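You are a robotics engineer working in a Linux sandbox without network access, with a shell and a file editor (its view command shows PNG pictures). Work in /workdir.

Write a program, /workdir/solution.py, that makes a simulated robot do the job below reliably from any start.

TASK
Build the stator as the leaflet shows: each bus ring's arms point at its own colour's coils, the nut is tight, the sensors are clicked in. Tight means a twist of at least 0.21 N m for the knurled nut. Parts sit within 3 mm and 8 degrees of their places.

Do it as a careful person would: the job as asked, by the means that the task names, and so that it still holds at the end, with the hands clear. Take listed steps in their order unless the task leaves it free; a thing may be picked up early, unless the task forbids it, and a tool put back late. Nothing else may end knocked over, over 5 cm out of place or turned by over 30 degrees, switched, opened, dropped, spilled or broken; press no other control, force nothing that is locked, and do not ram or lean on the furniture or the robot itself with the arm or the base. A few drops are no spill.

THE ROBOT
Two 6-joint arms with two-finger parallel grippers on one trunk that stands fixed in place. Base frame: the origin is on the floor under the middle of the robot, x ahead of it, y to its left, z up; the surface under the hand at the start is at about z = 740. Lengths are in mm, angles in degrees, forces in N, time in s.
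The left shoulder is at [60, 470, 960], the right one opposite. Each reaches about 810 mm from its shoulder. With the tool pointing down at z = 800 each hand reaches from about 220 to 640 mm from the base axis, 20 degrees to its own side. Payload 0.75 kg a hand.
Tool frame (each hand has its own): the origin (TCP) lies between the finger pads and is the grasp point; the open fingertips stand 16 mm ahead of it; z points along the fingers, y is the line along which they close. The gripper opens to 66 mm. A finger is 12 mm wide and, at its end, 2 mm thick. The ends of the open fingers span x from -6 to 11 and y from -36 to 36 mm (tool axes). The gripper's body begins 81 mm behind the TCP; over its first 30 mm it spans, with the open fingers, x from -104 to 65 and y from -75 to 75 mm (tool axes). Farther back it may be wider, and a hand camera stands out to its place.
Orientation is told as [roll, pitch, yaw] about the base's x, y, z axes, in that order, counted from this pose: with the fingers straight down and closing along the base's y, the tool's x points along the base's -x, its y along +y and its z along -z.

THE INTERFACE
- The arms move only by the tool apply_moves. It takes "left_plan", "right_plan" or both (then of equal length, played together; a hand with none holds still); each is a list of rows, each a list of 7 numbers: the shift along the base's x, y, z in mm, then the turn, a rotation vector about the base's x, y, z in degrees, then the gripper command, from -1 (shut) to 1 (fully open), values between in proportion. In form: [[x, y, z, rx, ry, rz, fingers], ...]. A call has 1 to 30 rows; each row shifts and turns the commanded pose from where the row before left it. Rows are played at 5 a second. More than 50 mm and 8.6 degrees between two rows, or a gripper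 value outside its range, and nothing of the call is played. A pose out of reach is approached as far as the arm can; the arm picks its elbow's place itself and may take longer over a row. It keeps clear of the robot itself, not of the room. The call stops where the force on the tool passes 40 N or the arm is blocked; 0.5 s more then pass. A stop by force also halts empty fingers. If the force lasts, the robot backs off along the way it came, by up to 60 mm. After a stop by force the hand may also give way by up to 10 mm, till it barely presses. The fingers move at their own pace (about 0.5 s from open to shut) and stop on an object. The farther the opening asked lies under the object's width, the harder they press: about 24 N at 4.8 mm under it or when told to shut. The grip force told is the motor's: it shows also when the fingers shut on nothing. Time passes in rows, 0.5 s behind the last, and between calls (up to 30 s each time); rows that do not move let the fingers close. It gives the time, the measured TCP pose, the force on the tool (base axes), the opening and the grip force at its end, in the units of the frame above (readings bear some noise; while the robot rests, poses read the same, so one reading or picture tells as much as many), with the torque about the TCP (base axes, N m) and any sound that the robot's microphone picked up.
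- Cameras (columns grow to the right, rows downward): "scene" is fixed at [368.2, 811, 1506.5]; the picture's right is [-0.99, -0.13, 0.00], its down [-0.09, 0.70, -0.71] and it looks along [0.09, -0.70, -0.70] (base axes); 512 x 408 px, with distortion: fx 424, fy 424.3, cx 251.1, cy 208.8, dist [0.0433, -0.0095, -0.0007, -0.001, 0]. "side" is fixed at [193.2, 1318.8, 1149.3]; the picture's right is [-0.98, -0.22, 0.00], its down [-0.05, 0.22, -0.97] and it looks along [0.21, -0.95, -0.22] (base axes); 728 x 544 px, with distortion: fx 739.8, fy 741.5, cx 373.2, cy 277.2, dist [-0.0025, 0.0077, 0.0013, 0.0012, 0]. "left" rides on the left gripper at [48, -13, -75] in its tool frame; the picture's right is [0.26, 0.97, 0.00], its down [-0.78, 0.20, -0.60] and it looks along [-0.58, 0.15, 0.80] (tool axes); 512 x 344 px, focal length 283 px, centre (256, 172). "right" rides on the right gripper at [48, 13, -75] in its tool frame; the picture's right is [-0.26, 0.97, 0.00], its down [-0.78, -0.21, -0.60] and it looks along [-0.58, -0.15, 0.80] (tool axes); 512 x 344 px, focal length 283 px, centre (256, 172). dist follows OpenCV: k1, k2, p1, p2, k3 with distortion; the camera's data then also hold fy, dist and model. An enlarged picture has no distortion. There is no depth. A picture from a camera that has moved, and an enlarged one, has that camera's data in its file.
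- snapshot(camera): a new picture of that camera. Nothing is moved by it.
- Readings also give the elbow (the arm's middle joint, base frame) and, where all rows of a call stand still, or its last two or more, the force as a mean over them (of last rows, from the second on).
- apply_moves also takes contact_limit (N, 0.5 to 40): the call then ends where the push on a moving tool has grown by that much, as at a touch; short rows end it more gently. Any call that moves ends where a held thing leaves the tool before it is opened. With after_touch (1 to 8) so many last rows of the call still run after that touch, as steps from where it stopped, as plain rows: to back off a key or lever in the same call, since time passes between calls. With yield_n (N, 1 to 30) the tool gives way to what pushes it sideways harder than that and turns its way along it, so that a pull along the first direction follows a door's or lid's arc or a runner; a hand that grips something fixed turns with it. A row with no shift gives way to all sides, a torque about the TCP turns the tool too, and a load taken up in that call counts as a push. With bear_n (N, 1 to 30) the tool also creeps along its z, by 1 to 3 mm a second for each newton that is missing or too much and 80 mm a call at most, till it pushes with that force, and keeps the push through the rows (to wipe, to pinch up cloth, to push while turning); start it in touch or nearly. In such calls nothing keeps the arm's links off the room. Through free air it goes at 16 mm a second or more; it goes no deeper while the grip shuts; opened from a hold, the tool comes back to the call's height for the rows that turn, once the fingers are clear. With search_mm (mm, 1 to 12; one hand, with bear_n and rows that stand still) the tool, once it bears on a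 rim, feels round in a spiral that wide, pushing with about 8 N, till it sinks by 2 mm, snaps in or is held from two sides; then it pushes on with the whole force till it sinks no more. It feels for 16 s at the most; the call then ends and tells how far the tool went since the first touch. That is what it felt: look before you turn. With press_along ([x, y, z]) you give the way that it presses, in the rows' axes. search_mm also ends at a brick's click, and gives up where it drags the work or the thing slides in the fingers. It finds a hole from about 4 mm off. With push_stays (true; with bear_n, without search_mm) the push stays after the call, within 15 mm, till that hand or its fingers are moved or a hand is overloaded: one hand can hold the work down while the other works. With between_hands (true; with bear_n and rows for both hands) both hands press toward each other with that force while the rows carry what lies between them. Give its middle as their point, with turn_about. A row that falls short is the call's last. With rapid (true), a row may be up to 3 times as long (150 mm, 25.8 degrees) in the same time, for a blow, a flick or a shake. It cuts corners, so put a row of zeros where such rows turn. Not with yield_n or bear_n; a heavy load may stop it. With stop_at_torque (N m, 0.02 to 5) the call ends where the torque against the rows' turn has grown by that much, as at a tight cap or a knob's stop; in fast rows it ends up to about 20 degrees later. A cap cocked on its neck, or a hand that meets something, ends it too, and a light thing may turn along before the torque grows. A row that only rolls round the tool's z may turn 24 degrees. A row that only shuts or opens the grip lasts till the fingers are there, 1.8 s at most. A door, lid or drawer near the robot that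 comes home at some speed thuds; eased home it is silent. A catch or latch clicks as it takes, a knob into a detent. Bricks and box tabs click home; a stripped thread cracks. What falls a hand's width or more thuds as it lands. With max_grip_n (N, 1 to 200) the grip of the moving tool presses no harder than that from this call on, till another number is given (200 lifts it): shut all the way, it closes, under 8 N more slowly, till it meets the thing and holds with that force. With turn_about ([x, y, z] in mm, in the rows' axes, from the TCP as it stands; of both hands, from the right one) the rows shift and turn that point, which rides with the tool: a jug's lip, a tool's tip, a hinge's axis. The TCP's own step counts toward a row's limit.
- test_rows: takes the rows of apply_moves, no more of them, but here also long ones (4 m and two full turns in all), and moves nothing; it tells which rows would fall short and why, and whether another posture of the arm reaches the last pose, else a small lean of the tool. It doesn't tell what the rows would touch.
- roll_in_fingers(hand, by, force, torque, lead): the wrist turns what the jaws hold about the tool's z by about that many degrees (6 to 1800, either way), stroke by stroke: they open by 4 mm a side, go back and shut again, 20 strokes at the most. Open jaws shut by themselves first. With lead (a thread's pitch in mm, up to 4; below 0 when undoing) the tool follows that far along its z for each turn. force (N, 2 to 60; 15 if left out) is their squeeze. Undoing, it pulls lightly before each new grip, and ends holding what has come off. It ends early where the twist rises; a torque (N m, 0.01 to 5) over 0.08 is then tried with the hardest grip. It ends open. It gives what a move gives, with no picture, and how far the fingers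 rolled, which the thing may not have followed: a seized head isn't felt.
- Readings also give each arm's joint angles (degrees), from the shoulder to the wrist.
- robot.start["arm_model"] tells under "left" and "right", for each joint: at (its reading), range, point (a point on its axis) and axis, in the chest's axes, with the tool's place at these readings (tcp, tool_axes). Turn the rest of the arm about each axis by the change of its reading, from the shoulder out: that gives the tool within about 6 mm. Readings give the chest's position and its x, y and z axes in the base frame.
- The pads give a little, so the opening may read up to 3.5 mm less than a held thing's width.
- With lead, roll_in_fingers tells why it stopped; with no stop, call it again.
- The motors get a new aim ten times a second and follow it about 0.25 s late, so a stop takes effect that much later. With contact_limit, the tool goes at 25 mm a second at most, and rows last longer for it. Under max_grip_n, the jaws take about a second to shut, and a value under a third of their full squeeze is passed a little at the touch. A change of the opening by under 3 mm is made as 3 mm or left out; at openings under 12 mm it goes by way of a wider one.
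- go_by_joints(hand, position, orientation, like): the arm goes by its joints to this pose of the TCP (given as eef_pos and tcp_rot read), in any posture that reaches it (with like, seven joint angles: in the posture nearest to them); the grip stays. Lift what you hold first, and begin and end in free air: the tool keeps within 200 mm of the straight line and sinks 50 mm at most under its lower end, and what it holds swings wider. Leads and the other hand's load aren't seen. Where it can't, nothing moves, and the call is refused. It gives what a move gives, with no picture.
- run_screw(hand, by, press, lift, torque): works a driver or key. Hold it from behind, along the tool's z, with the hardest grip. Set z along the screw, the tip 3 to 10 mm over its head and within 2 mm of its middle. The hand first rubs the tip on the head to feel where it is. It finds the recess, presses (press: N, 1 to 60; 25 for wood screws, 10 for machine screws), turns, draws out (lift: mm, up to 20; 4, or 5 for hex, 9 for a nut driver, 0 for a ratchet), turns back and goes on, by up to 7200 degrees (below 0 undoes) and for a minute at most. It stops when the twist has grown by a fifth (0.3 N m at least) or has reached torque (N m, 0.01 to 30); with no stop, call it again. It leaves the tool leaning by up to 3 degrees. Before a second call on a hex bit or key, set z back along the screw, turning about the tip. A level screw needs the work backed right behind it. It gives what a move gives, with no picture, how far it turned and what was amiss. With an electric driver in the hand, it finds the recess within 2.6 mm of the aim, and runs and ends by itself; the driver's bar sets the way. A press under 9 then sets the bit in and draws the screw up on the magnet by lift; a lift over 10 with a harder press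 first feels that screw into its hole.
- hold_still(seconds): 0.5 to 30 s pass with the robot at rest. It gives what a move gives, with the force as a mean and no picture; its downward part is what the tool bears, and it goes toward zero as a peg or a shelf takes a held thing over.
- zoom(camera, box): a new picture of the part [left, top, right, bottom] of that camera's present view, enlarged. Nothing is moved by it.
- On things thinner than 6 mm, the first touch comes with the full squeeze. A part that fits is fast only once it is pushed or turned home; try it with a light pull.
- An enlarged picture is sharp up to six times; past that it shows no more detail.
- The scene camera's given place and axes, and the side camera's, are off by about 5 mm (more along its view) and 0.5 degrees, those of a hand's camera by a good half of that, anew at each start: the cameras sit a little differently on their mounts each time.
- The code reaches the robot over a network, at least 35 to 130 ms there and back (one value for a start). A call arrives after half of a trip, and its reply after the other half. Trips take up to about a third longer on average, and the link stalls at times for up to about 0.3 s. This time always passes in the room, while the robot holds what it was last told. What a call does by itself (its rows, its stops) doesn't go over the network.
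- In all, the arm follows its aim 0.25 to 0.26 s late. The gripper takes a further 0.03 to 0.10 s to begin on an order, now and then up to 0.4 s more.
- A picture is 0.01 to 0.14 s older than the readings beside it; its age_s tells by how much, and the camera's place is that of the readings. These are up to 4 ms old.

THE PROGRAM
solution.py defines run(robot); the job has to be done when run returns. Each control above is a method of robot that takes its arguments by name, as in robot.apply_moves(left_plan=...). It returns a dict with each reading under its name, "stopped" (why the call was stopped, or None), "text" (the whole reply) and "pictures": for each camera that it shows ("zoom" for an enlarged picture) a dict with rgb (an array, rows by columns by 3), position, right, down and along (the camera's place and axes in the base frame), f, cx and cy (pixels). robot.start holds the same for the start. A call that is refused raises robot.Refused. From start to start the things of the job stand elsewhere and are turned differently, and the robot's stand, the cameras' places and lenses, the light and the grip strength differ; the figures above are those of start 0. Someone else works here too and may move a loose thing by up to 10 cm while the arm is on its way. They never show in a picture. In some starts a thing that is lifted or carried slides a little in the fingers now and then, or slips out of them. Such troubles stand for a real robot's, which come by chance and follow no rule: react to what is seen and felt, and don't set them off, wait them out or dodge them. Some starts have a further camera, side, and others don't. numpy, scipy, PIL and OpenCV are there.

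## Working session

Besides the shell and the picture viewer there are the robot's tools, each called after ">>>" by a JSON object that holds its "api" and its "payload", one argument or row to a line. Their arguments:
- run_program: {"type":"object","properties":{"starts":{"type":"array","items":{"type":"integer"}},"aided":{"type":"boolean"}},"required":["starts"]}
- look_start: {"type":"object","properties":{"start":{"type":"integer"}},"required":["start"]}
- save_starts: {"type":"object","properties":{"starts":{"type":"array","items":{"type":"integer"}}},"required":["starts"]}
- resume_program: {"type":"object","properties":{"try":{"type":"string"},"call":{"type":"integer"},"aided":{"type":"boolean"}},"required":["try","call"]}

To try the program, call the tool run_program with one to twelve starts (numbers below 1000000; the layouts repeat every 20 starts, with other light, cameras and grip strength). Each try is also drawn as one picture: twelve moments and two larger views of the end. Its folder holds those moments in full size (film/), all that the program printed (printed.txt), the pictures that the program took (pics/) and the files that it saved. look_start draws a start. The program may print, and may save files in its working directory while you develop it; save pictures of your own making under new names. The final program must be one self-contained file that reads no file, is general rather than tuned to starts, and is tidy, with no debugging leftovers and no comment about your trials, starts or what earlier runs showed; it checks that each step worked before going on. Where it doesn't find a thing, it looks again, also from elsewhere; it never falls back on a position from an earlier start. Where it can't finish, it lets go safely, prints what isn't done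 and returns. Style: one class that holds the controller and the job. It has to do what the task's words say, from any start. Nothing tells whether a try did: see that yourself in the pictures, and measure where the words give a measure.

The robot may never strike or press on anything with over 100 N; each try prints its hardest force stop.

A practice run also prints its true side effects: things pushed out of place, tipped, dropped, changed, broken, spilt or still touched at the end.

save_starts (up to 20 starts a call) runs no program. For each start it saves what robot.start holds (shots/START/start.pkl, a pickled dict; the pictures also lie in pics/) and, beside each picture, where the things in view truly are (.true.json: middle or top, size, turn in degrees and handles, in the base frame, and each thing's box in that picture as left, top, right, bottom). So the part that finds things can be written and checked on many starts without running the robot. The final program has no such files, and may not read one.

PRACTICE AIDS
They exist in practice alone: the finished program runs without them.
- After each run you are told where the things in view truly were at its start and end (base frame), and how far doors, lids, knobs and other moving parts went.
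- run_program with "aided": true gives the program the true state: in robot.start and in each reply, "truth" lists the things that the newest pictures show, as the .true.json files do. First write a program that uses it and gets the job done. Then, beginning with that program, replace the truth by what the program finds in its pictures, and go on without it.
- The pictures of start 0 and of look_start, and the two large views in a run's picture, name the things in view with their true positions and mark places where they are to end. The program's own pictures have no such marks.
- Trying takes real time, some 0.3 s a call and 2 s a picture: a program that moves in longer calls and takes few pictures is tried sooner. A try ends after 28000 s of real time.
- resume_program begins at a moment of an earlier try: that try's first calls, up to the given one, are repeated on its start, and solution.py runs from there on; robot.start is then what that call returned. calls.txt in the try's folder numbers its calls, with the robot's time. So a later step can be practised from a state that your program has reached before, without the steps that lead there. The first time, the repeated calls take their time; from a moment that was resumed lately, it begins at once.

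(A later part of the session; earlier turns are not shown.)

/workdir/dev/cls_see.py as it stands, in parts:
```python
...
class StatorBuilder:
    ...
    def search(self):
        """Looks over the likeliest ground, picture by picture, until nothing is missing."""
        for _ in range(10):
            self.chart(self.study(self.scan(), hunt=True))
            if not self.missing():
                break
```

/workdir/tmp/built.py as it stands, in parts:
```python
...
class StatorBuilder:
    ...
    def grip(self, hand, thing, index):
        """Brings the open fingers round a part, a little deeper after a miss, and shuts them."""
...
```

View /workdir/runs/039_start140/film.png

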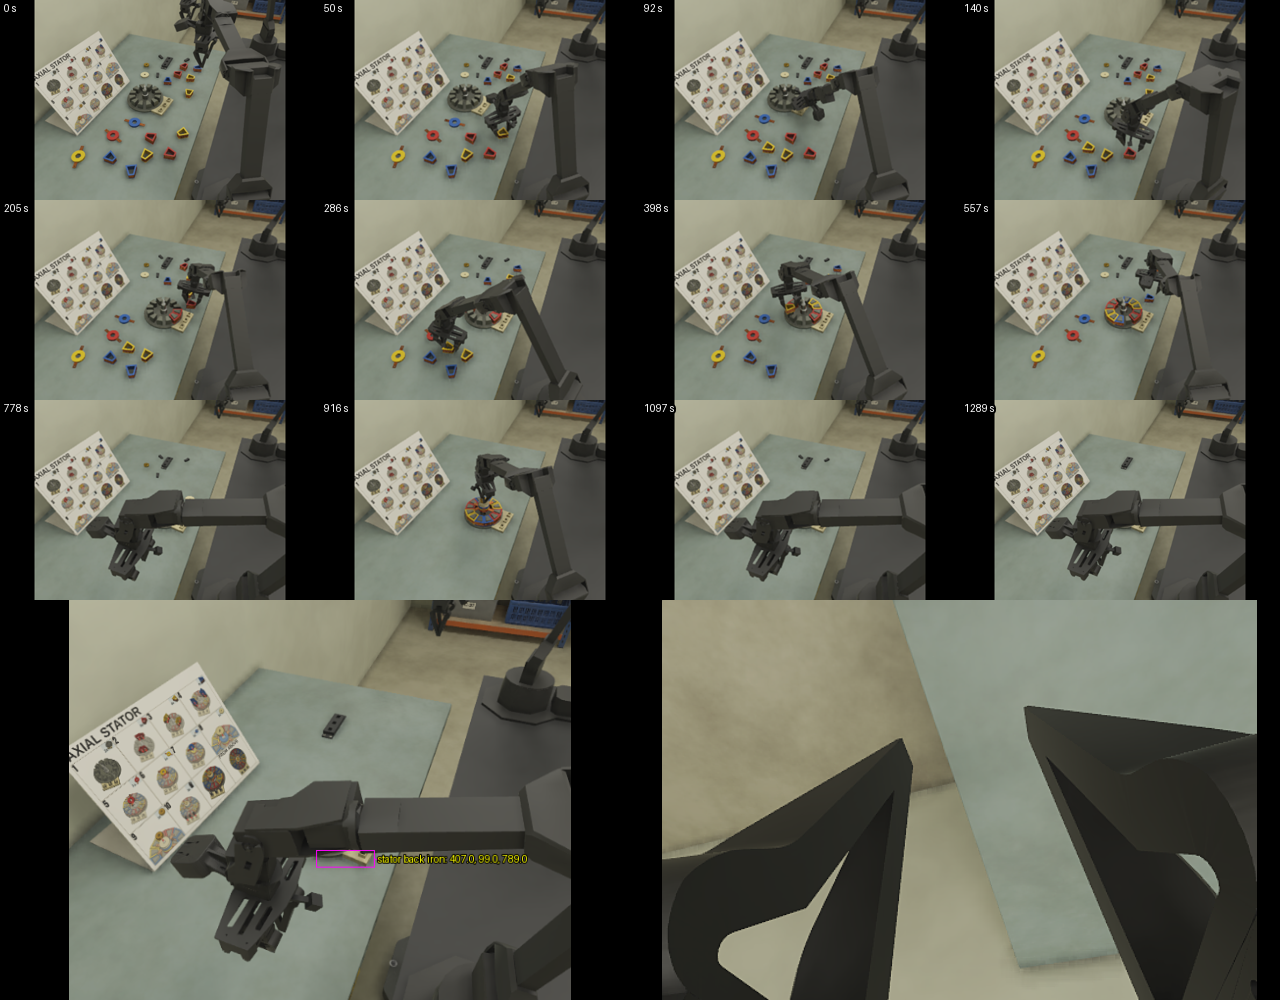

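```bash
cd /workdir; cat > tmp/al.py <<'E'
import re,glob,numpy as np
rows=[]
for f in sorted(glob.glob('runs/03[0-9]_*/out.txt')):
    L=open(f).read().split('\n'); grip=None
    for i,l in enumerate(L):
        m=re.search(r' grip \d+ .*?#\d+ \S+ \d+ \[(.*?)\]',l)
        if m: grip=np.array(m.group(1).split(),float)
        m=re.search(r'aligned (.*?)#\d+ \[(.*?)\]',l)
        if not m: continue
        miss=np.array(m.group(2).split(),float); ok=False;k=0
        for x in L[i+1:i+6]:
            p=re.search(r'press (\S+) 5 (\S+) (\S+) ',x)
            if not p: break
            k+=1
            if float(p.group(3))<-1.2: ok=True;break
        rows.append((np.hypot(*miss[:2]),miss[2],np.abs(miss[3:]).max(),np.linalg.norm(grip[3:]),ok,k,m.group(1),f[5:17],l[:7]))
print(len(rows),sum(not r[4] for r in rows))
for r in rows:
    if not r[4] or r[0]>2.5 or abs(r[1])>3.5 or r[3]>9: print('xy %.1f z %.1f ang %.1f grip %.0f'%r[:4],*r[4:])
E
python3 tmp/al.py
```

```text
1682 13
xy 3.3 z -2.3 ang 0.4 grip 3 True 1 yellow coil 030_start66/  404.6 
xy 2.7 z 4.1 ang 0.7 grip 2 True 2 blue coil 030_start72/  511.0 
xy 0.5 z 1.4 ang 0.4 grip 3 False 2 yellow coil 031_start82/  236.7 
xy 3.1 z 2.6 ang 0.3 grip 2 True 2 blue coil 031_start87/  472.0 
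xy 1.1 z -0.9 ang 0.1 grip 2 False 4 sensor 031_start89/ 1027.0 
xy 0.7 z -1.5 ang 0.2 grip 15 False 4 sensor 031_start89/ 1040.3 
xy 0.8 z -1.0 ang 0.4 grip 14 False 4 sensor 031_start89/ 1053.8 
xy 0.8 z -0.6 ang 0.2 grip 11 True 3 sensor 031_start89/ 1067.0 
xy 0.2 z 1.0 ang 0.3 grip 3 False 4 blue coil 032_start91/  548.9 
xy 1.1 z 3.9 ang 0.5 grip 1 True 1 yellow coil 037_start118  300.0 
xy 0.5 z 1.1 ang 0.2 grip 0 False 4 red coil 037_start127  150.7 
xy 1.6 z 0.3 ang 0.2 grip 0 False 1 red coil 038_start131  294.2 
xy 3.5 z -2.8 ang 0.5 grip 3 True 1 blue coil 038_start148  653.6 
xy 1.0 z -1.1 ang 0.3 grip 9 False 4 sensor 038_start157  961.0 
xy 1.0 z -0.3 ang 0.1 grip 13 True 1 sensor 038_start157  974.8 
xy 0.5 z -1.4 ang 0.2 grip 2 False 4 sensor 039_start136 1029.5 
xy 7.0 z 1.0 ang 0.9 grip 18 False 4 blue coil 039_start142  448.1 
xy 5.6 z 8.5 ang 0.6 grip 3 False 4 blue coil 039_start142  465.2 
xy 5.2 z 9.9 ang 0.9 grip 2 False 4 blue coil 039_start142  483.3 
xy 5.1 z 9.6 ang 1.1 grip 1 False 4 blue coil 039_start142  501.6 
xy 2.5 z -1.9 ang 0.4 grip 1 True 1 red coil 039_start167  183.5 
```

```bash
cd /workdir && ls && wc -l dev/*.py && cat dev/cls_job.py
```

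```text
build.py
dev
pics
runs
shots
solution.py
start0
tmp
    72 dev/arm.py
    40 dev/base0.py
   443 dev/cls_job.py
   153 dev/cls_move.py
   146 dev/cls_plan.py
   500 dev/cls_see.py
    82 dev/ctl0.py
   149 dev/devmain.py
    41 dev/exp1.py
    29 dev/exp2.py
    19 dev/exp3.py
    17 dev/exp4.py
    18 dev/exp5.py
    86 dev/exp6.py
    43 dev/exp7.py
    23 dev/kin.py
     2 dev/main.py
   128 dev/models.py
    24 dev/partsp.py
    36 dev/pfit.py
   145 dev/plan.py
   108 dev/see.py
    20 dev/statorp.py
    23 dev/util.py
   313 dev/vis.py
  2660 total
    # ---- Handling parts

    def pick(self, hop):
        """Takes a part as planned. Tells whether it did; it doesn't where a close look changes the plan."""
        thing, hand, grasp = hop.thing, hop.hand, GRASPS[hop.thing.kind][hop.index]
        planned, thing.match = self.place_of(thing), 0.0
        self.opening[hand] = grasp.opening
        self.travel(hand, planned @ grasp.pose @ LOOK_BACK)
        view = self.look(hand)
        if thing in self.things and thing.match < SURE_MATCH:
            self.discover(view, [thing.kind], self.middle_of(thing), fallen=True)
        if thing not in self.things or not thing.match:
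            self.refuted.append(planned[:2, 3])
            self.look_again(thing)
            return False
        change = offset(planned, self.place_of(thing))
        if np.linalg.norm(change[:3]) > 12 or np.linalg.norm(change[3:]) > 12:
            return False
        goal = self.place_of(thing) @ grasp.pose
        if np.linalg.norm(row_between(self.tip(hand), goal @ LOOK_BACK)[:3]) > 5:
            self.move(hand, goal @ pose((0, 0, -35)))
        thing.failures = thing.failures + 1.0 * (np.arange(len(GRASPS[thing.kind])) == hop.index)
        self.grip(hand, thing, hop.index)
        self.lift(24)
        return True

    def lift(self, height):
        """Raises the held thing. One that doesn't come along is let go of, and no longer taken for a loose part."""
        thing, start = self.held, self.tip(self.held.hand)
        with suppress(Trouble):
            self.move(thing.hand, raised(start, height), step=20.0)
        if self.lost_hold():
            raise Trouble("the part has left the fingers")
        if self.tip(thing.hand)[2, 3] < start[2, 3] + 8:
            self.things.remove(thing)
            self.refuted.append(self.let_go(14)[:2, 3])
            raise Trouble(f"what seemed a {thing.kind} does not come up")

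    def look_again(self, thing):
        """Forgets where a part was thought to lie, and seeks it."""
        if thing in self.things:
            self.forget(thing)
        if (thing.kind, thing.colour) in self.missing():
            self.search()

    def grip(self, hand, thing, index):
        """Brings the open fingers round a part, a little deeper after a miss, and shuts them."""
        grasp = GRASPS[thing.kind][index]
        goal = self.place_of(thing) @ grasp.pose
        if np.abs(self.settle(hand, raised(goal, -2 * min(self.misses, 2)), 1.5, 5)[:3]).max() > 4.5:
            raise Trouble("the fingers did not get round the part")
        self.relax(hand)
        width = self.fingers(hand, 0)
        self.note("shut", hand, thing, grasp.width, width, offset(goal, self.tip(hand)))  # log
        if not NARROWEST[thing.kind] < width < grasp.width + 3:
            self.misses += 1
            raise Trouble("the grip missed")
        slide = offset(goal, self.tip(hand))[:3] * [1, 0, 1]
        thing.hand, thing.index, thing.grip, thing.failures = hand, index, inv(grasp.pose @ pose(slide)), 0.0
        self.held, self.misses = thing, 0

    def let_go(self, spare):
        """Opens the fingers by this much and gives the place of the part that they held."""
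        thing, hand = self.held, self.held.hand
        self.relax(hand)
        place, self.held = self.place_of(thing), None
        self.fingers(hand, self.reply[hand + "_opening"] + spare)
        return place

    def setting_costs(self, places, drop):
        """How awkward it is to let go of the held part, as it really sits in the fingers, so far over these places."""
        hand = self.held.hand
        grasp = SimpleNamespace(pose=inv(self.held.grip), opening=self.reply[hand + "_opening"] + 14, cost=0, slant=0.4)
        return self.grasp_costs([grasp], raised(places, drop), self.heights())[HANDS.index(hand), :, 0]

    def is_taken(self, view, place):
        """Whether something is known to lie where the held part is to go, or shows there by its colours."""
        shown, inside, _, _ = appearance(view, self.held.kind, inv(self.camera(view)) @ place)
        if shown > 0.15 and sum(inside[colour] for colour in ("red", "yellow", "blue", "copper")) > 0.5:
            return True
        return clearance(grown(self.heights(), 3), place[None], CORNERS[self.held.kind])[0] < -2

    def put_down(self, place, drop=5):
        """Lowers the held part, leaning a little if the hand needs that, until the bench takes it, and lets go."""
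        thing, hand = self.held, self.held.hand
        self.travel(hand, raised(place, 25) @ inv(thing.grip))
        view = self.look(hand)
        self.shunned.append(place[:2, 3])
        if self.is_taken(view, place):
            raise Trouble("the place is taken")
        hinge = place[:3, :3].T @ self.tip(hand)[:3, 1]
        leans = place @ np.array([pose(turn=angle * hinge) for angle in (0, -4, 4, -8, 8)])
        possible = np.isfinite(self.setting_costs(leans, drop))
        if not possible.any():
            raise Trouble("the part has shifted in the fingers")
        place = leans[np.argmax(possible)]
        self.settle(hand, raised(place, drop) @ inv(thing.grip), 3.0, 2)
        for depth in (1, 5):
            miss = self.move(hand, raised(place, -depth) @ inv(thing.grip), step=4.0, learn=0, force=(0, 0, -3))
            self.note("down", thing, depth, miss)  # log
            if miss[2] > -0.5:
                break
        if miss[2] - depth > drop + 4:
            raise Trouble("the part does not get down to the bench")
        self.shunned.pop()
        thing.goal, rest = None, max(RESTS[thing.kind], key=lambda rest: rest[2, :3] @ place[2, :3])
        self.set_place(thing, self.let_go(14), rest, 3.0)
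        self.move(hand, self.tip(hand) @ LOOK_BACK, step=20.0)
        if thing not in view["seen"] or miss[2] - depth > 5 or GRASPS[thing.kind][thing.index].rough:
            self.look_again(thing)

    def put_aside(self):
        """Puts the held part down on the nearest free place, upright if it can."""
        places, cramped = self.free_places(self.held, self.heights())
        for drop in (5, 12):
            costs = self.setting_costs(places, drop - 3) + cramped + 3 * (places[:, 2, 2] < 0.9)
            if np.isfinite(costs).any():
                return self.put_down(places[np.argmin(costs)], drop)
        raise Trouble("there is no room to put the part down")

    def over_seat(self, seat, height):
        """The fingertips' pose that holds the part over its seat, its foot at this height of the stator."""
        return self.place_of(self.stator) @ raised(seat, height - seat[2, 3]) @ inv(self.held.grip)

    def foot_height(self):
        return (inv(self.place_of(self.stator)) @ self.place_of(self.held))[2, 3]

    def press(self, seat, height, push, radius=0.0):
        """Pushes the held part down to a height, circling its seat's axis to shake it in. Gives its foot's height."""
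        ways = [flat(x, y, 0, 3 * x * y / radius ** 2) for x, y in ngon(radius, 8)] if radius else []
        goals = [self.over_seat(seat @ way, height) for way in ways + [UPRIGHT]]
        self.move(self.held.hand, *goals, step=6.0, learn=0, force=(0, 0, -push))
        self.note("press", height, push, radius, self.foot_height() - height, self.miss, self.reply["left_ft_force"])  # log
        return self.foot_height()

    def engage(self, seat):
        """Brings the held part onto the tooth or post, or into the socket, that leads to its seat."""
        thing, hand, entry = self.held, self.held.hand, ENTRIES[self.held.kind]
        self.travel(hand, self.over_seat(seat, (STUD_TOP if thing.kind == "ring" else entry) + 14), 10.0)
        if thing.kind == "ring":
            self.look(hand)
            self.settle(hand, self.over_seat(seat, STUD_TOP + 5), 2.5, 2)
            self.move(hand, self.over_seat(seat, entry + 10), step=10.0, learn=4.0)
        for _ in range(4):
            seen = self.look(hand)["seen"]
            if thing not in seen or self.stator not in seen:
                raise Trouble("the part or the stator is not seen")
            self.settle(hand, self.over_seat(seat, entry + 3.5), 1.0, 4)
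            self.note("aligned", thing, self.miss)  # log
            if any(self.press(seat, entry - 3, 5, radius) < entry - 4.2 for radius in (0, 1.5, 2.5, 3.5)):
                return
            self.move(hand, self.over_seat(seat, entry + 9), step=8.0, learn=0)
        raise Trouble(f"the {thing.kind} does not go on")

    def rise_over(self, view, thing, seat):
        """How far over its seat a view shows a part; None where it isn't there."""
        stator = inv(self.camera(view)) @ self.place_of(self.stator)
        blockers = moved(stator, self.shape_of(self.stator))[1][12:] if thing.kind in ("coil", "sensor") else ()
        spread = [0.5, 0.5, 3, 0.7, 0.7, 2]
        fits = [fit_edges(view, SHAPES[thing.kind], stator @ raised(seat, rise), spread, SHARP, blockers)
                for rise in np.arange(0, ENTRIES[thing.kind] - seat[2, 3] + 4, 3)]
        fit = marked(view, thing.kind, max(fits, key=lambda one: one["match"] + 0.05 * (one is fits[0])))
        change, (_, inside, _, _) = offset(stator @ seat, fit["pose"]), appearance(view, thing.kind, fit["pose"])
        shades = [thing.colour] if thing.colour else LOOKS[thing.kind][0] + ("other",) * (thing.kind == "washer")
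        filled = sum(inside[shade] for shade in shades)
        self.note("seated", view, thing, fit, change, filled)  # log
        if (fit["match"] > GOOD_MATCH[thing.kind] and filled > 0.35 * FILL[thing.kind]
                and np.hypot(*change[:2]) < 3 and np.abs(change[3:]).max() < 8):
            return change[2]

    def twist(self, hand):
        return -float(self.read[hand][:3, 2] @ self.reply[hand + "_torque"])

    def turn_nut(self, hand, near_home):
        """Makes one stroke with the wrist, feeling for the twist near the end of the thread. Tells if it is tight."""
        if not near_home:
            self.roll(hand, STROKE, 8.5, stop_at_torque=0.25)
            return False
        twists, width = [0.0] * 3, self.reply[hand + "_opening"]
        for angle in np.arange(self.aim[hand][5] + 10, STROKE, 10):
            self.roll(hand, angle, 5.0)
            self.note("twist", self.joints[hand][5], round(self.twist(hand) * 100), self.reply[hand + "_opening"], self.foot_height())  # log
            if self.reply[hand + "_opening"] < width - 0.6:
                self.held.drives += 1
                return np.mean(twists[-3:]) > TIGHT - min(0.02 + 0.01 * self.held.drives, 0.06)
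            twists.append(self.twist(hand))
            if np.mean(twists[-3:]) > TIGHT:
                return True
        return False

    def holds_fast(self, seat):
        """Tries the held part with a light pull."""
        low = self.press(seat, seat[2, 3], 0)
        return self.press(seat, low, -3) < low + 1.5

    def drive_home(self, seat):
        """Takes the held part as far toward its seat as one grip does. Tells whether it is fast there."""
        kind, hand, floor = self.held.kind, self.held.hand, seat[2, 3]
        if kind == "nut":
            rise = self.foot_height() - floor
            for push, radius in ((4, 0), (5, 1.5), (7, 2.5)) if rise > THREAD - 0.7 else ():
                if self.press(seat, floor + THREAD, push, radius) < floor + THREAD + 2:
                    break
            return self.turn_nut(hand, rise < 2.8 or self.held.drives > 0)
        if kind == "sensor":
            self.sounds = ""
            for push in (3, 8, 13, 18, 22):
                self.press(seat, floor - 2, push)
                if "snap" in self.sounds:
                    return True
            self.held.drives += 1
            return self.held.drives > 1 and self.holds_fast(seat)
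        for push, radius in ((4, 0), (5, 0), (7, 0), (8, 1.5), (12, 2)):
            if self.press(seat, max(floor, self.foot_height() - 11), push, radius) < floor + 1.5:
                break
        return True

    def push_home(self):
        """Drives the held part on, lets go of it and looks how far it has got."""
        thing, hand, (_, option) = self.held, self.held.hand, self.held.goal
        try:
            thing.fast = self.drive_home(option)
        except Trouble:
            self.note("stopped", sys.exc_info()[1])  # log
            thing.fast, thing.drives = False, thing.drives + 1
        rise = self.foot_height() - option[2, 3]
        self.let_go(12 if thing.kind == "nut" else 7)
        thing.seat = raised(option, rise)
        self.move(hand, raised(self.tip(hand), 35), step=20.0)
        if thing.kind == "nut" and not thing.fast:
            self.roll(hand, -STROKE, 23.0)
        self.review(thing)

    def review(self, thing):
        """Looks how far a part has got on its way to its seat."""
        seat, option = thing.goal
        self.things = [other for other in self.things if other is not thing]
        view = self.look("left")
        rise = self.rise_over(view, thing, option) if self.stator in view["seen"] else None
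        if rise is None:
            middle = carry(self.place_of(self.stator) @ option, MIDDLES[thing.kind])
            self.discover(view, [thing.kind], middle, fallen=True)
            raise Trouble(f"the {thing.kind} is not seen on its seat")
        self.things.append(thing)
        thing.seat = raised(option, rise)
        if thing.fast and rise < (3.2 if thing.kind == "nut" else 2.4):
            thing.seat, thing.goal = seat, None

    def insert(self, seat, option):
        self.held.goal, self.held.drives = (seat, option), 0
        self.engage(option)
        self.push_home()

    def retake(self, thing):
        """Grips a part anew that is on its way to its seat, and drives it on."""
        hand, grasp = "left", GRASPS[thing.kind][thing.index]
        if thing.kind == "nut":
            turn = yaw_of(inv(self.place_of(thing)) @ self.tip(hand) @ inv(grasp.pose))
            thing.seat = thing.seat @ flat(0, 0, 0, turn)
        self.opening[hand] = grasp.width + (11 if thing.kind == "nut" else 7)
        above = raised(self.place_of(thing) @ grasp.pose, 18)
        if np.linalg.norm(row_between(self.tip(hand), above)[:3]) > 30:
            self.travel(hand, raised(above, 20))
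            self.look(hand)
        self.move(hand, above, step=20.0)
        self.grip(hand, thing, thing.index)
        thing.seat = None
        self.push_home()

    def slide_stator(self, angle, distance):
        """Draws the stator over the mat by a tooth, as far as swinging the hand upright takes it."""
        hand, tooth, tilts = "left", flat(0, 0, 0, angle) @ pose((67, 0, 38)), np.arange(-4, 46, 0.25)
        grasps = np.array([[tooth @ pose(turn=(0, tilt, 0)) @ tool_pose((0, 0, -9), yaw) for tilt in tilts]
                           for yaw in (0, 180)])
        tips = self.place_of(self.stator) @ grasps
        costs = self.strain(hand, tips) + self.strain(hand, tips @ LOOK_BACK) - self.joints_for(hand, tips)[..., 2] / 15
        costs[clearance(grown(self.heights(), 14), tips.reshape(-1, 4, 4), BODY).reshape(2, -1) < 8] = np.inf
        if not np.isfinite(costs.min()):
            raise Trouble("the stator is out of reach")
        side, first = np.unravel_index(np.argmin(costs), costs.shape)
        self.opening[hand] = 33.5
        self.travel(hand, tips[side, first] @ LOOK_BACK)
        self.see_stator()
        start = self.place_of(self.stator)
        tips, way = start @ grasps[side, :first + 1], (start @ tooth)[:3, 0]
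        self.settle(hand, tips[-1] @ pose((0, 0, -23)), 1.5, 3)
        for back in (15, 8, 0):
            if np.linalg.norm(self.settle(hand, tips[-1] @ pose((0, 0, -back)), 2.0, 2)[:3]) > 5:
                raise Trouble("the fingers did not get round the tooth")
        self.note("tooth", tilts[first], side, self.miss, self.joints[hand])  # log
        if not 20 < self.fingers(hand, 0) < 29:
            raise Trouble("the grip on the stator missed")
        goals = []
        for drawn in np.arange(15, distance + 22, 15):
            options = pose(drawn * way) @ tips
            elbows = np.abs(self.joints_for(hand, options)[:, 2] - self.joints[hand][2] + drawn / 20)
            best = np.argmin(np.where(np.isfinite(self.strain(hand, options)), elbows, np.inf))
            if elbows[best] > 2 and goals:
                break
            goals.append(options[best])
        try:
            self.move(hand, *goals, step=6.0, learn=0, force=15 * way + [0, 0, 3])
            self.note("drag", len(goals), self.miss, self.reply["left_ft_force"], self.reply["left_opening"], self.joints[hand])  # log
        finally:
            self.pulls += 1
            self.relax(hand)
            shift = (self.tip(hand) @ pose((0, 0, -9)) - start @ tooth)[:3, 3]
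            self.set_place(self.stator, pose(shift) @ start, UPRIGHT, 5.0)
            self.fingers(hand, 32)
            self.move(hand, self.tip(hand) @ LOOK_BACK, step=20.0)
        self.see_stator()

    def see_stator(self):
        if self.stator not in self.look("left")["seen"]:
            raise Trouble("the stator is not seen")

    # ---- The job

    def next_hop(self, kind, colour, seats):
        """The next hop of a part toward one of these seats, or else of another that is in its way."""
        parts = self.loose(kind, colour)
        parts.sort(key=lambda part: np.linalg.norm((self.place_of(part) - self.place_of(self.stator))[:2, 3]))
        hop = cheapest(self.route(part, seats, direct=True) for part in parts)
        for part in parts:
            if hop.cost > (DETOUR if hop.seat else 3 * DETOUR):
                hop = cheapest([hop, self.route(part, seats)])
        if np.isfinite(hop.cost):
            return hop
        near = np.linalg.norm(MAP_POINTS - self.place_of(hop.thing)[:2, 3], axis=2) < 120
        needed = near | self.shared_ground(MAP_POINTS, 35)
        others = [thing for thing in self.loose() if thing not in parts and needed[cells(self.place_of(thing)[:2, 3])]]
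        return cheapest([hop] + [self.route(thing, keep_out=needed) for thing in others])

    def clearing_hop(self, in_the_way, swept):
        """The next hop that clears the stator's way, if possible not onto the ground between the arms."""
        hop = cheapest(self.route(thing, keep_out=swept | self.shared_ground(MAP_POINTS, 35)) for thing in in_the_way)
        return hop if np.isfinite(hop.cost) else cheapest(self.route(thing, keep_out=swept) for thing in in_the_way)

    def advance(self, kind, colour, seats):
        """Does the next thing that it takes to fill one of these seats."""
        if self.held:
            return self.put_aside()
        for thing in self.things:
            if thing.goal:
                return self.retake(thing)
        if not self.stator or not self.loose(kind, colour):
            self.search()
            if not self.stator or not self.loose(kind, colour):
                raise Trouble(f"no {kind if self.stator else 'stator'} is found")
        for thing in sorted(self.loose(kind, colour), key=lambda part: part.match):
            if thing.match < WEAK_MATCH and self.surplus(kind, colour) > 0:
                self.things.remove(thing)
            elif thing.doubtful:
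                return self.inspect(thing)
        begun = any(thing.seat is not None for thing in self.things)
        if self.overreach(np.zeros((1, 2)))[0] > (12 if begun else min(4 * self.pulls, 8)):
            pull, in_the_way, swept = self.stator_way()
            self.note("way", pull, in_the_way)  # log
            if not in_the_way:
                return self.slide_stator(*pull)
            hop = self.clearing_hop(in_the_way, swept)
        else:
            hop = self.next_hop(kind, colour, seats)
        self.note("hop", hop)  # log
        if not np.isfinite(hop.cost):
            self.inspect(hop.thing)
            raise Trouble(f"there is no way to take the {hop.thing.kind}")
        if self.pick(hop):
            self.insert(*hop.seat) if hop.seat else self.put_down(hop.place)

    def working_hand(self):
        return HANDS[self.parked["left"]]

    def recover(self):
        """Backs the working hand off, and looks round it. A part lost right over its seat may have landed on it."""
        if self.held and not self.lost_hold():
            with suppress(Trouble):
                return self.lift(45)
        hand, lost, self.held = self.working_hand(), self.held, None
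        self.things = [thing for thing in self.things if thing is not lost]
        self.fingers(hand, max(self.opening[hand], self.reply[hand + "_opening"] + 8))
        self.move(hand, raised(self.tip(hand), 45), step=20.0)
        seat = self.place_of(self.stator) @ lost.goal[0] if lost and lost.goal else None
        if seat is not None and np.linalg.norm((self.tip(hand) - seat)[:2, 3]) < 20:
            with suppress(Trouble):
                lost.fast = False
                return self.review(lost)
        self.suspect(self.tip(hand)[:3, 3])
        self.search()

    def open_seats(self, seats):
        return [seat for seat in seats if not any(thing.seat is seat for thing in self.things)]

    def fill_one(self, kind, colour, seats):
        """Works until one of these seats is filled, getting over the troubles on the way."""
        troubles = []
        for _ in range(30):
            try:
                self.advance(kind, colour, seats)
            except Trouble as trouble:
                self.note("trouble", trouble)  # log
                troubles.append(trouble)
                with suppress(Trouble):
                    self.recover()
            if len(self.open_seats(seats)) < len(seats):
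                return
            if len(troubles) > 8:
                raise troubles[-1]
        raise Trouble(f"the {kind} does not get to its seat")

    def assemble(self):
        """Goes through the leaflet's steps in their order."""
        self.survey()
        for kind, colour, seats in STEPS:
            while self.open_seats(seats):
                self.fill_one(kind, colour, self.open_seats(seats))

    def withdraw(self):
        """Sets down whatever is still held, and takes both hands clear."""
        hand = self.working_hand()
        with suppress(Trouble):
            if self.held:
                self.put_aside()
        with suppress(Trouble):
            if self.held:
                below = clearance(self.heights(), self.place_of(self.held)[None], CORNERS[self.held.kind])[0]
                self.move(hand, raised(self.tip(hand), 2 - below), step=8.0, learn=0)
        self.held = None
        for hand in (hand, HANDS[hand == "left"]):
            with suppress(Trouble):
                self.fingers(hand, self.reply[hand + "_opening"] + 8)
                self.park(hand)

    def build(self):
        """Does the job as far as it can be done, and tells what is left."""
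        try:
            self.assemble()
        except Trouble as trouble:
            print(f"Stopped: {trouble}.")
        self.withdraw()
        undone = [f"{len(self.open_seats(seats))} x {colour + ' ' if colour else ''}{kind}"
                  for kind, colour, seats in STEPS if self.open_seats(seats)]
        print("Not fitted: " + ", ".join(undone) if undone else "The stator is built.")
```

```bash
cd /workdir && cat dev/cls_move.py && cat tmp/ed.py && cat build.py && cat dev/main.py
```

```text
    # ---- Moving

    def leads(self, hand, joints):
        return trailing(self.arms[hand], joints) + self.lead[hand]

    def holding_aim(self, hand):
        """The aims that keep the joints where they are."""
        return self.joints[hand] + self.leads(hand, self.joints[hand]).mean(0)

    def go_to(self, hand, aim):
        """Sets the joints' aims outright, so that the commanded pose is known exactly."""
        target = forward(self.arms[hand], aim)
        turn = Rotation.from_matrix(target[:3, :3] @ DOWN).as_euler("xyz", degrees=True)
        try:
            self.take(self.robot.go_by_joints(hand=hand, position=target[:3, 3].tolist(), orientation=turn.tolist(),
                                              like=self.reply[hand + "_joint angles"]))
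        except self.robot.Refused:
            self.note("refused", sys.exc_info()[1])  # log
            self.command[hand], self.aim[hand] = self.read[hand], self.joints[hand]
        else:
            self.command[hand], self.aim[hand] = target, aim

    def play(self, hand, rows, **options):
        """Plays rows. A stop resets both hands' commanded poses, so they are set anew before Trouble is raised."""
        for k in range(0, len(rows), 30):
            try:
                self.take(self.robot.apply_moves(**{hand + "_plan": rows[k:k + 30]}, **options))
                stop = self.reply["stopped"] or (self.lost_hold() and "the part has left the fingers")
            except self.robot.Refused as refusal:
                stop = str(refusal)
            if stop:
                for each in (hand, HANDS[hand == "left"]):
                    self.go_to(each, self.holding_aim(each))
                raise Trouble(stop)

    def lost_hold(self):
        return self.held is not None and self.reply[self.held.hand + "_opening"] < 0.8 * NARROWEST[self.held.kind]

    def line(self, hand, start, end, step):
        """Joint angles that take the fingertips straight from one posture to another, easing out."""
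        shares = np.linspace(0, 1, 9)
        tips = [self.tip(hand, start + share * (end - start)) for share in shares]
        turn = 8 * max(np.linalg.norm(row_between(a, b)[3:]) for a, b in zip(tips, tips[1:]))
        first, shift = tips[0][:3, 3], tips[-1][:3, 3] - tips[0][:3, 3]
        steps = np.ones(int(np.ceil(max(np.linalg.norm(shift) / step, turn / 7.5) + 0.6)))
        steps[-1] = 0.35
        path = []
        for share in np.cumsum(steps) / steps.sum():
            blend = start + share * (end - start)
            joints = self.joints_for(hand, pose(first + share * shift, self.tip(hand, blend)[:3, :3]))
            path.append(joints if limit_margins(joints).min() > 0 and np.abs(joints - blend).max() < 60 else blend)
        return path

    def rows_to(self, hand, aim, force=(0, 0, 0)):
        """The rows that take the commanded pose on to these aims of the joints."""
        self.aim[hand] = aim
        aim = aim + bending(self.arms[hand], aim, force)
        target = forward(self.arms[hand], aim.clip(JOINT_LOW - 4, JOINT_HIGH + 1))
        row, self.command[hand] = row_between(self.command[hand], target), target
        parts = int(np.ceil(max(np.linalg.norm(row[:3]) / 49.5, np.linalg.norm(row[3:]) / 8.5, 0.5)))
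        return [[*map(float, row / parts), self.opening[hand] / 33 - 1]] * parts

    def follow(self, hand, path, force=(0, 0, 0)):
        """Plays a path of joint angles, leading each joint against sag and friction. Gives each joint's last step."""
        reached, last, rows = self.joints[hand], np.zeros(6), []
        for joints in path:
            change, (back, on) = joints - reached, self.leads(hand, joints)
            moving = np.abs(change) > 0.03
            last, reached = np.where(moving, change, last), np.where(moving, joints, reached)
            rows += self.rows_to(hand, np.where(moving, joints + np.where(change > 0, on, back), self.aim[hand]), force)
        self.play(hand, rows)
        return last

    def move(self, hand, *goals, via=(), step=44.0, learn=np.inf, force=(0, 0, 0)):
        """Takes the fingertips through these poses, pushing with a force, and gives the miss as a shift and a turn.

        The joints' leads learn from the miss; one over learn counts as a touch instead."""
        path = [self.joints[hand], *via]
        for goal in goals:
            path += self.line(hand, path[-1], self.joints_for(hand, goal).clip(JOINT_LOW, JOINT_HIGH), step)
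        last = self.follow(hand, path[1:], force)
        miss = row_between(goals[-1], self.tip(hand))
        self.note("move", hand, miss, self.aim[hand] - self.joints[hand], last, self.leads(hand, path[-1]), learn, len(path) - 1)  # log
        if np.linalg.norm(miss[:3]) < learn:
            lag = (path[-1] - self.joints[hand]).clip(-1, 1) * (last != 0) * (np.abs(last) < 2.5)
            lag[1:3] *= 1.0 if path[-1][2] > STRETCHED else 0.3
            gains = np.where([last < 0, last > 0], 0.45, 0.2)
            self.lead[hand] = (self.lead[hand] + gains * lag).clip(-LEAD_LIMIT, LEAD_LIMIT)
        return miss

    def settle(self, hand, goal, within, tries):
        """Moves to a pose and corrects until the readings agree with it, asking less with each try."""
        for bound in within * (1 + 0.3 * np.arange(tries)):
            miss = self.move(hand, goal, step=15.0, learn=9.0)
            if max(np.linalg.norm(miss[:2]), np.abs(miss[3:]).max() / 1.2) < bound and abs(miss[2]) < max(bound, 1.5):
                break
        return miss

    def relax(self, hand):
        """Stops pushing, where the hand is."""
        self.play(hand, self.rows_to(hand, self.holding_aim(hand)))

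    def roll(self, hand, angle, step, **options):
        """Turns the last joint alone to an angle."""
        by = angle - self.aim[hand][5]
        count = int(np.ceil(abs(by) / step + 1e-6))
        row = [0.0, 0.0, 0.0, *map(float, self.command[hand][:3, 2] * by / count), self.opening[hand] / 33 - 1]
        self.command[hand], self.aim[hand] = self.command[hand] @ flat(0, 0, 0, by), np.r_[self.aim[hand][:5], angle]
        self.play(hand, [row] * count, **options)

    def fingers(self, hand, opening):
        """Opens or shuts the fingers. A brief touch on the way, which reads as a lost hold, doesn't stop them."""
        self.opening[hand] = float(np.clip(opening, 0, 66))
        rows = [[0.0] * 6 + [self.opening[hand] / 33 - 1]]
        try:
            self.play(hand, rows)
        except Trouble:
            self.play(hand, rows)
        return self.reply[hand + "_opening"]

    def travel(self, hand, goal, margin=12.0):
        """Goes to a pose, no higher over the things between than it has to. The other arm makes room first."""
        other = HANDS[hand == "left"]
        if not self.parked[other]:
            self.park(other)
        self.parked[hand] = False
        self.cross(hand, goal, margin)

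    def cross(self, hand, goal, margin):
        """Goes to a pose over the things between; a held part takes the way on which a fall would do least harm."""
        start, heights = self.tip(hand), grown(self.heights(), 14)
        path = [self.joints[hand]] + self.line(hand, self.joints[hand], self.joints_for(hand, goal), 8.0)
        tips = np.array([self.tip(hand, joints) for joints in path])
        points = np.vstack([BODY, finger_points(self.opening[hand])])
        if self.held:
            points = np.vstack([points, carry(self.held.grip, CORNERS[self.held.kind])])
            open_mat = (grown(~self.bench, 40) == 0) & (heights < 27)
            ways = [low_way(tips, bow, heights, open_mat, points, margin) for bow in BOWS]
            for _, way in sorted(ways, key=lambda one: one[0]):
                joints = self.joints_for(hand, way)
                if limit_margins(joints).min() > 0.5 and np.abs(joints - path).max() < 60:
                    rise = self.line(hand, path[0], joints[0], CARRY_STEP) if way[0, 2, 3] > start[2, 3] + 1 else []
                    return self.move(hand, goal, via=rise + evenly(way, joints), step=CARRY_STEP)
        lacking = margin - clearance(heights, tips[1:], points)
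        height = (tips[1:, 2, 3] + lacking)[lacking > 0].max(initial=0)
        over = [raised(end, height - end[2, 3]) for end in (start, goal) if height > end[2, 3]]
        self.move(hand, *over, goal, step=CARRY_STEP if self.held else 44.0)

    def park(self, hand):
        """Takes a hand out of the way, and rids its commanded pose of the drift that many rows add up to."""
        self.parked[hand] = True
        self.cross(hand, tool_pose(PARK[hand], 0), 25.0)
        self.go_to(hand, self.aim[hand])
def sub(f,old,new,count=1):
    p='/workdir/dev/'+f+'.py'; s=open(p).read()
    assert s.count(old)>=1,(f,old)
    assert count!=1 or s.count(old)==1,(f,old,s.count(old))
    open(p,'w').write(s.replace(old,new))
def between(f,start,end,new):
    p='/workdir/dev/'+f+'.py'; s=open(p).read()
    assert s.count(start)==1,(f,start,s.count(start))
    i=s.index(start); j=s.index(end,i) if end else len(s)
    open(p,'w').write(s[:i]+new+s[j:])
import sys,re
final='--final' in sys.argv
files=[a for a in sys.argv[1:] if not a.startswith('--')] or 'vis models arm see plan cls_see cls_move cls_plan cls_job'.split()+(['main'] if final else ['devmain'])
out=''
for f in files:
    lines=[l for l in open('dev/'+f+'.py').read().split('\n') if not l.rstrip().endswith('# dev') and not (final and l.rstrip().endswith('# log'))]
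    text='\n'.join(lines).strip('\n')
    out+=('' if not out else '\n\n' if text.startswith('    ') else '\n\n\n')+text
for a in sys.argv:
    if a.startswith('--resume='):
        folder,call=a[9:].split(':'); out=out.replace('RESUME = None','RESUME = (%r, %s)'%(folder,call))
    if a.startswith('--stop='):
        out=out.replace('STOP_AT = 99999','STOP_AT = '+a[7:])
open('tmp/built.py' if '--tmp' in sys.argv else 'solution.py','w').write(out+'\n')
def run(robot):
    StatorBuilder(robot).build()
```

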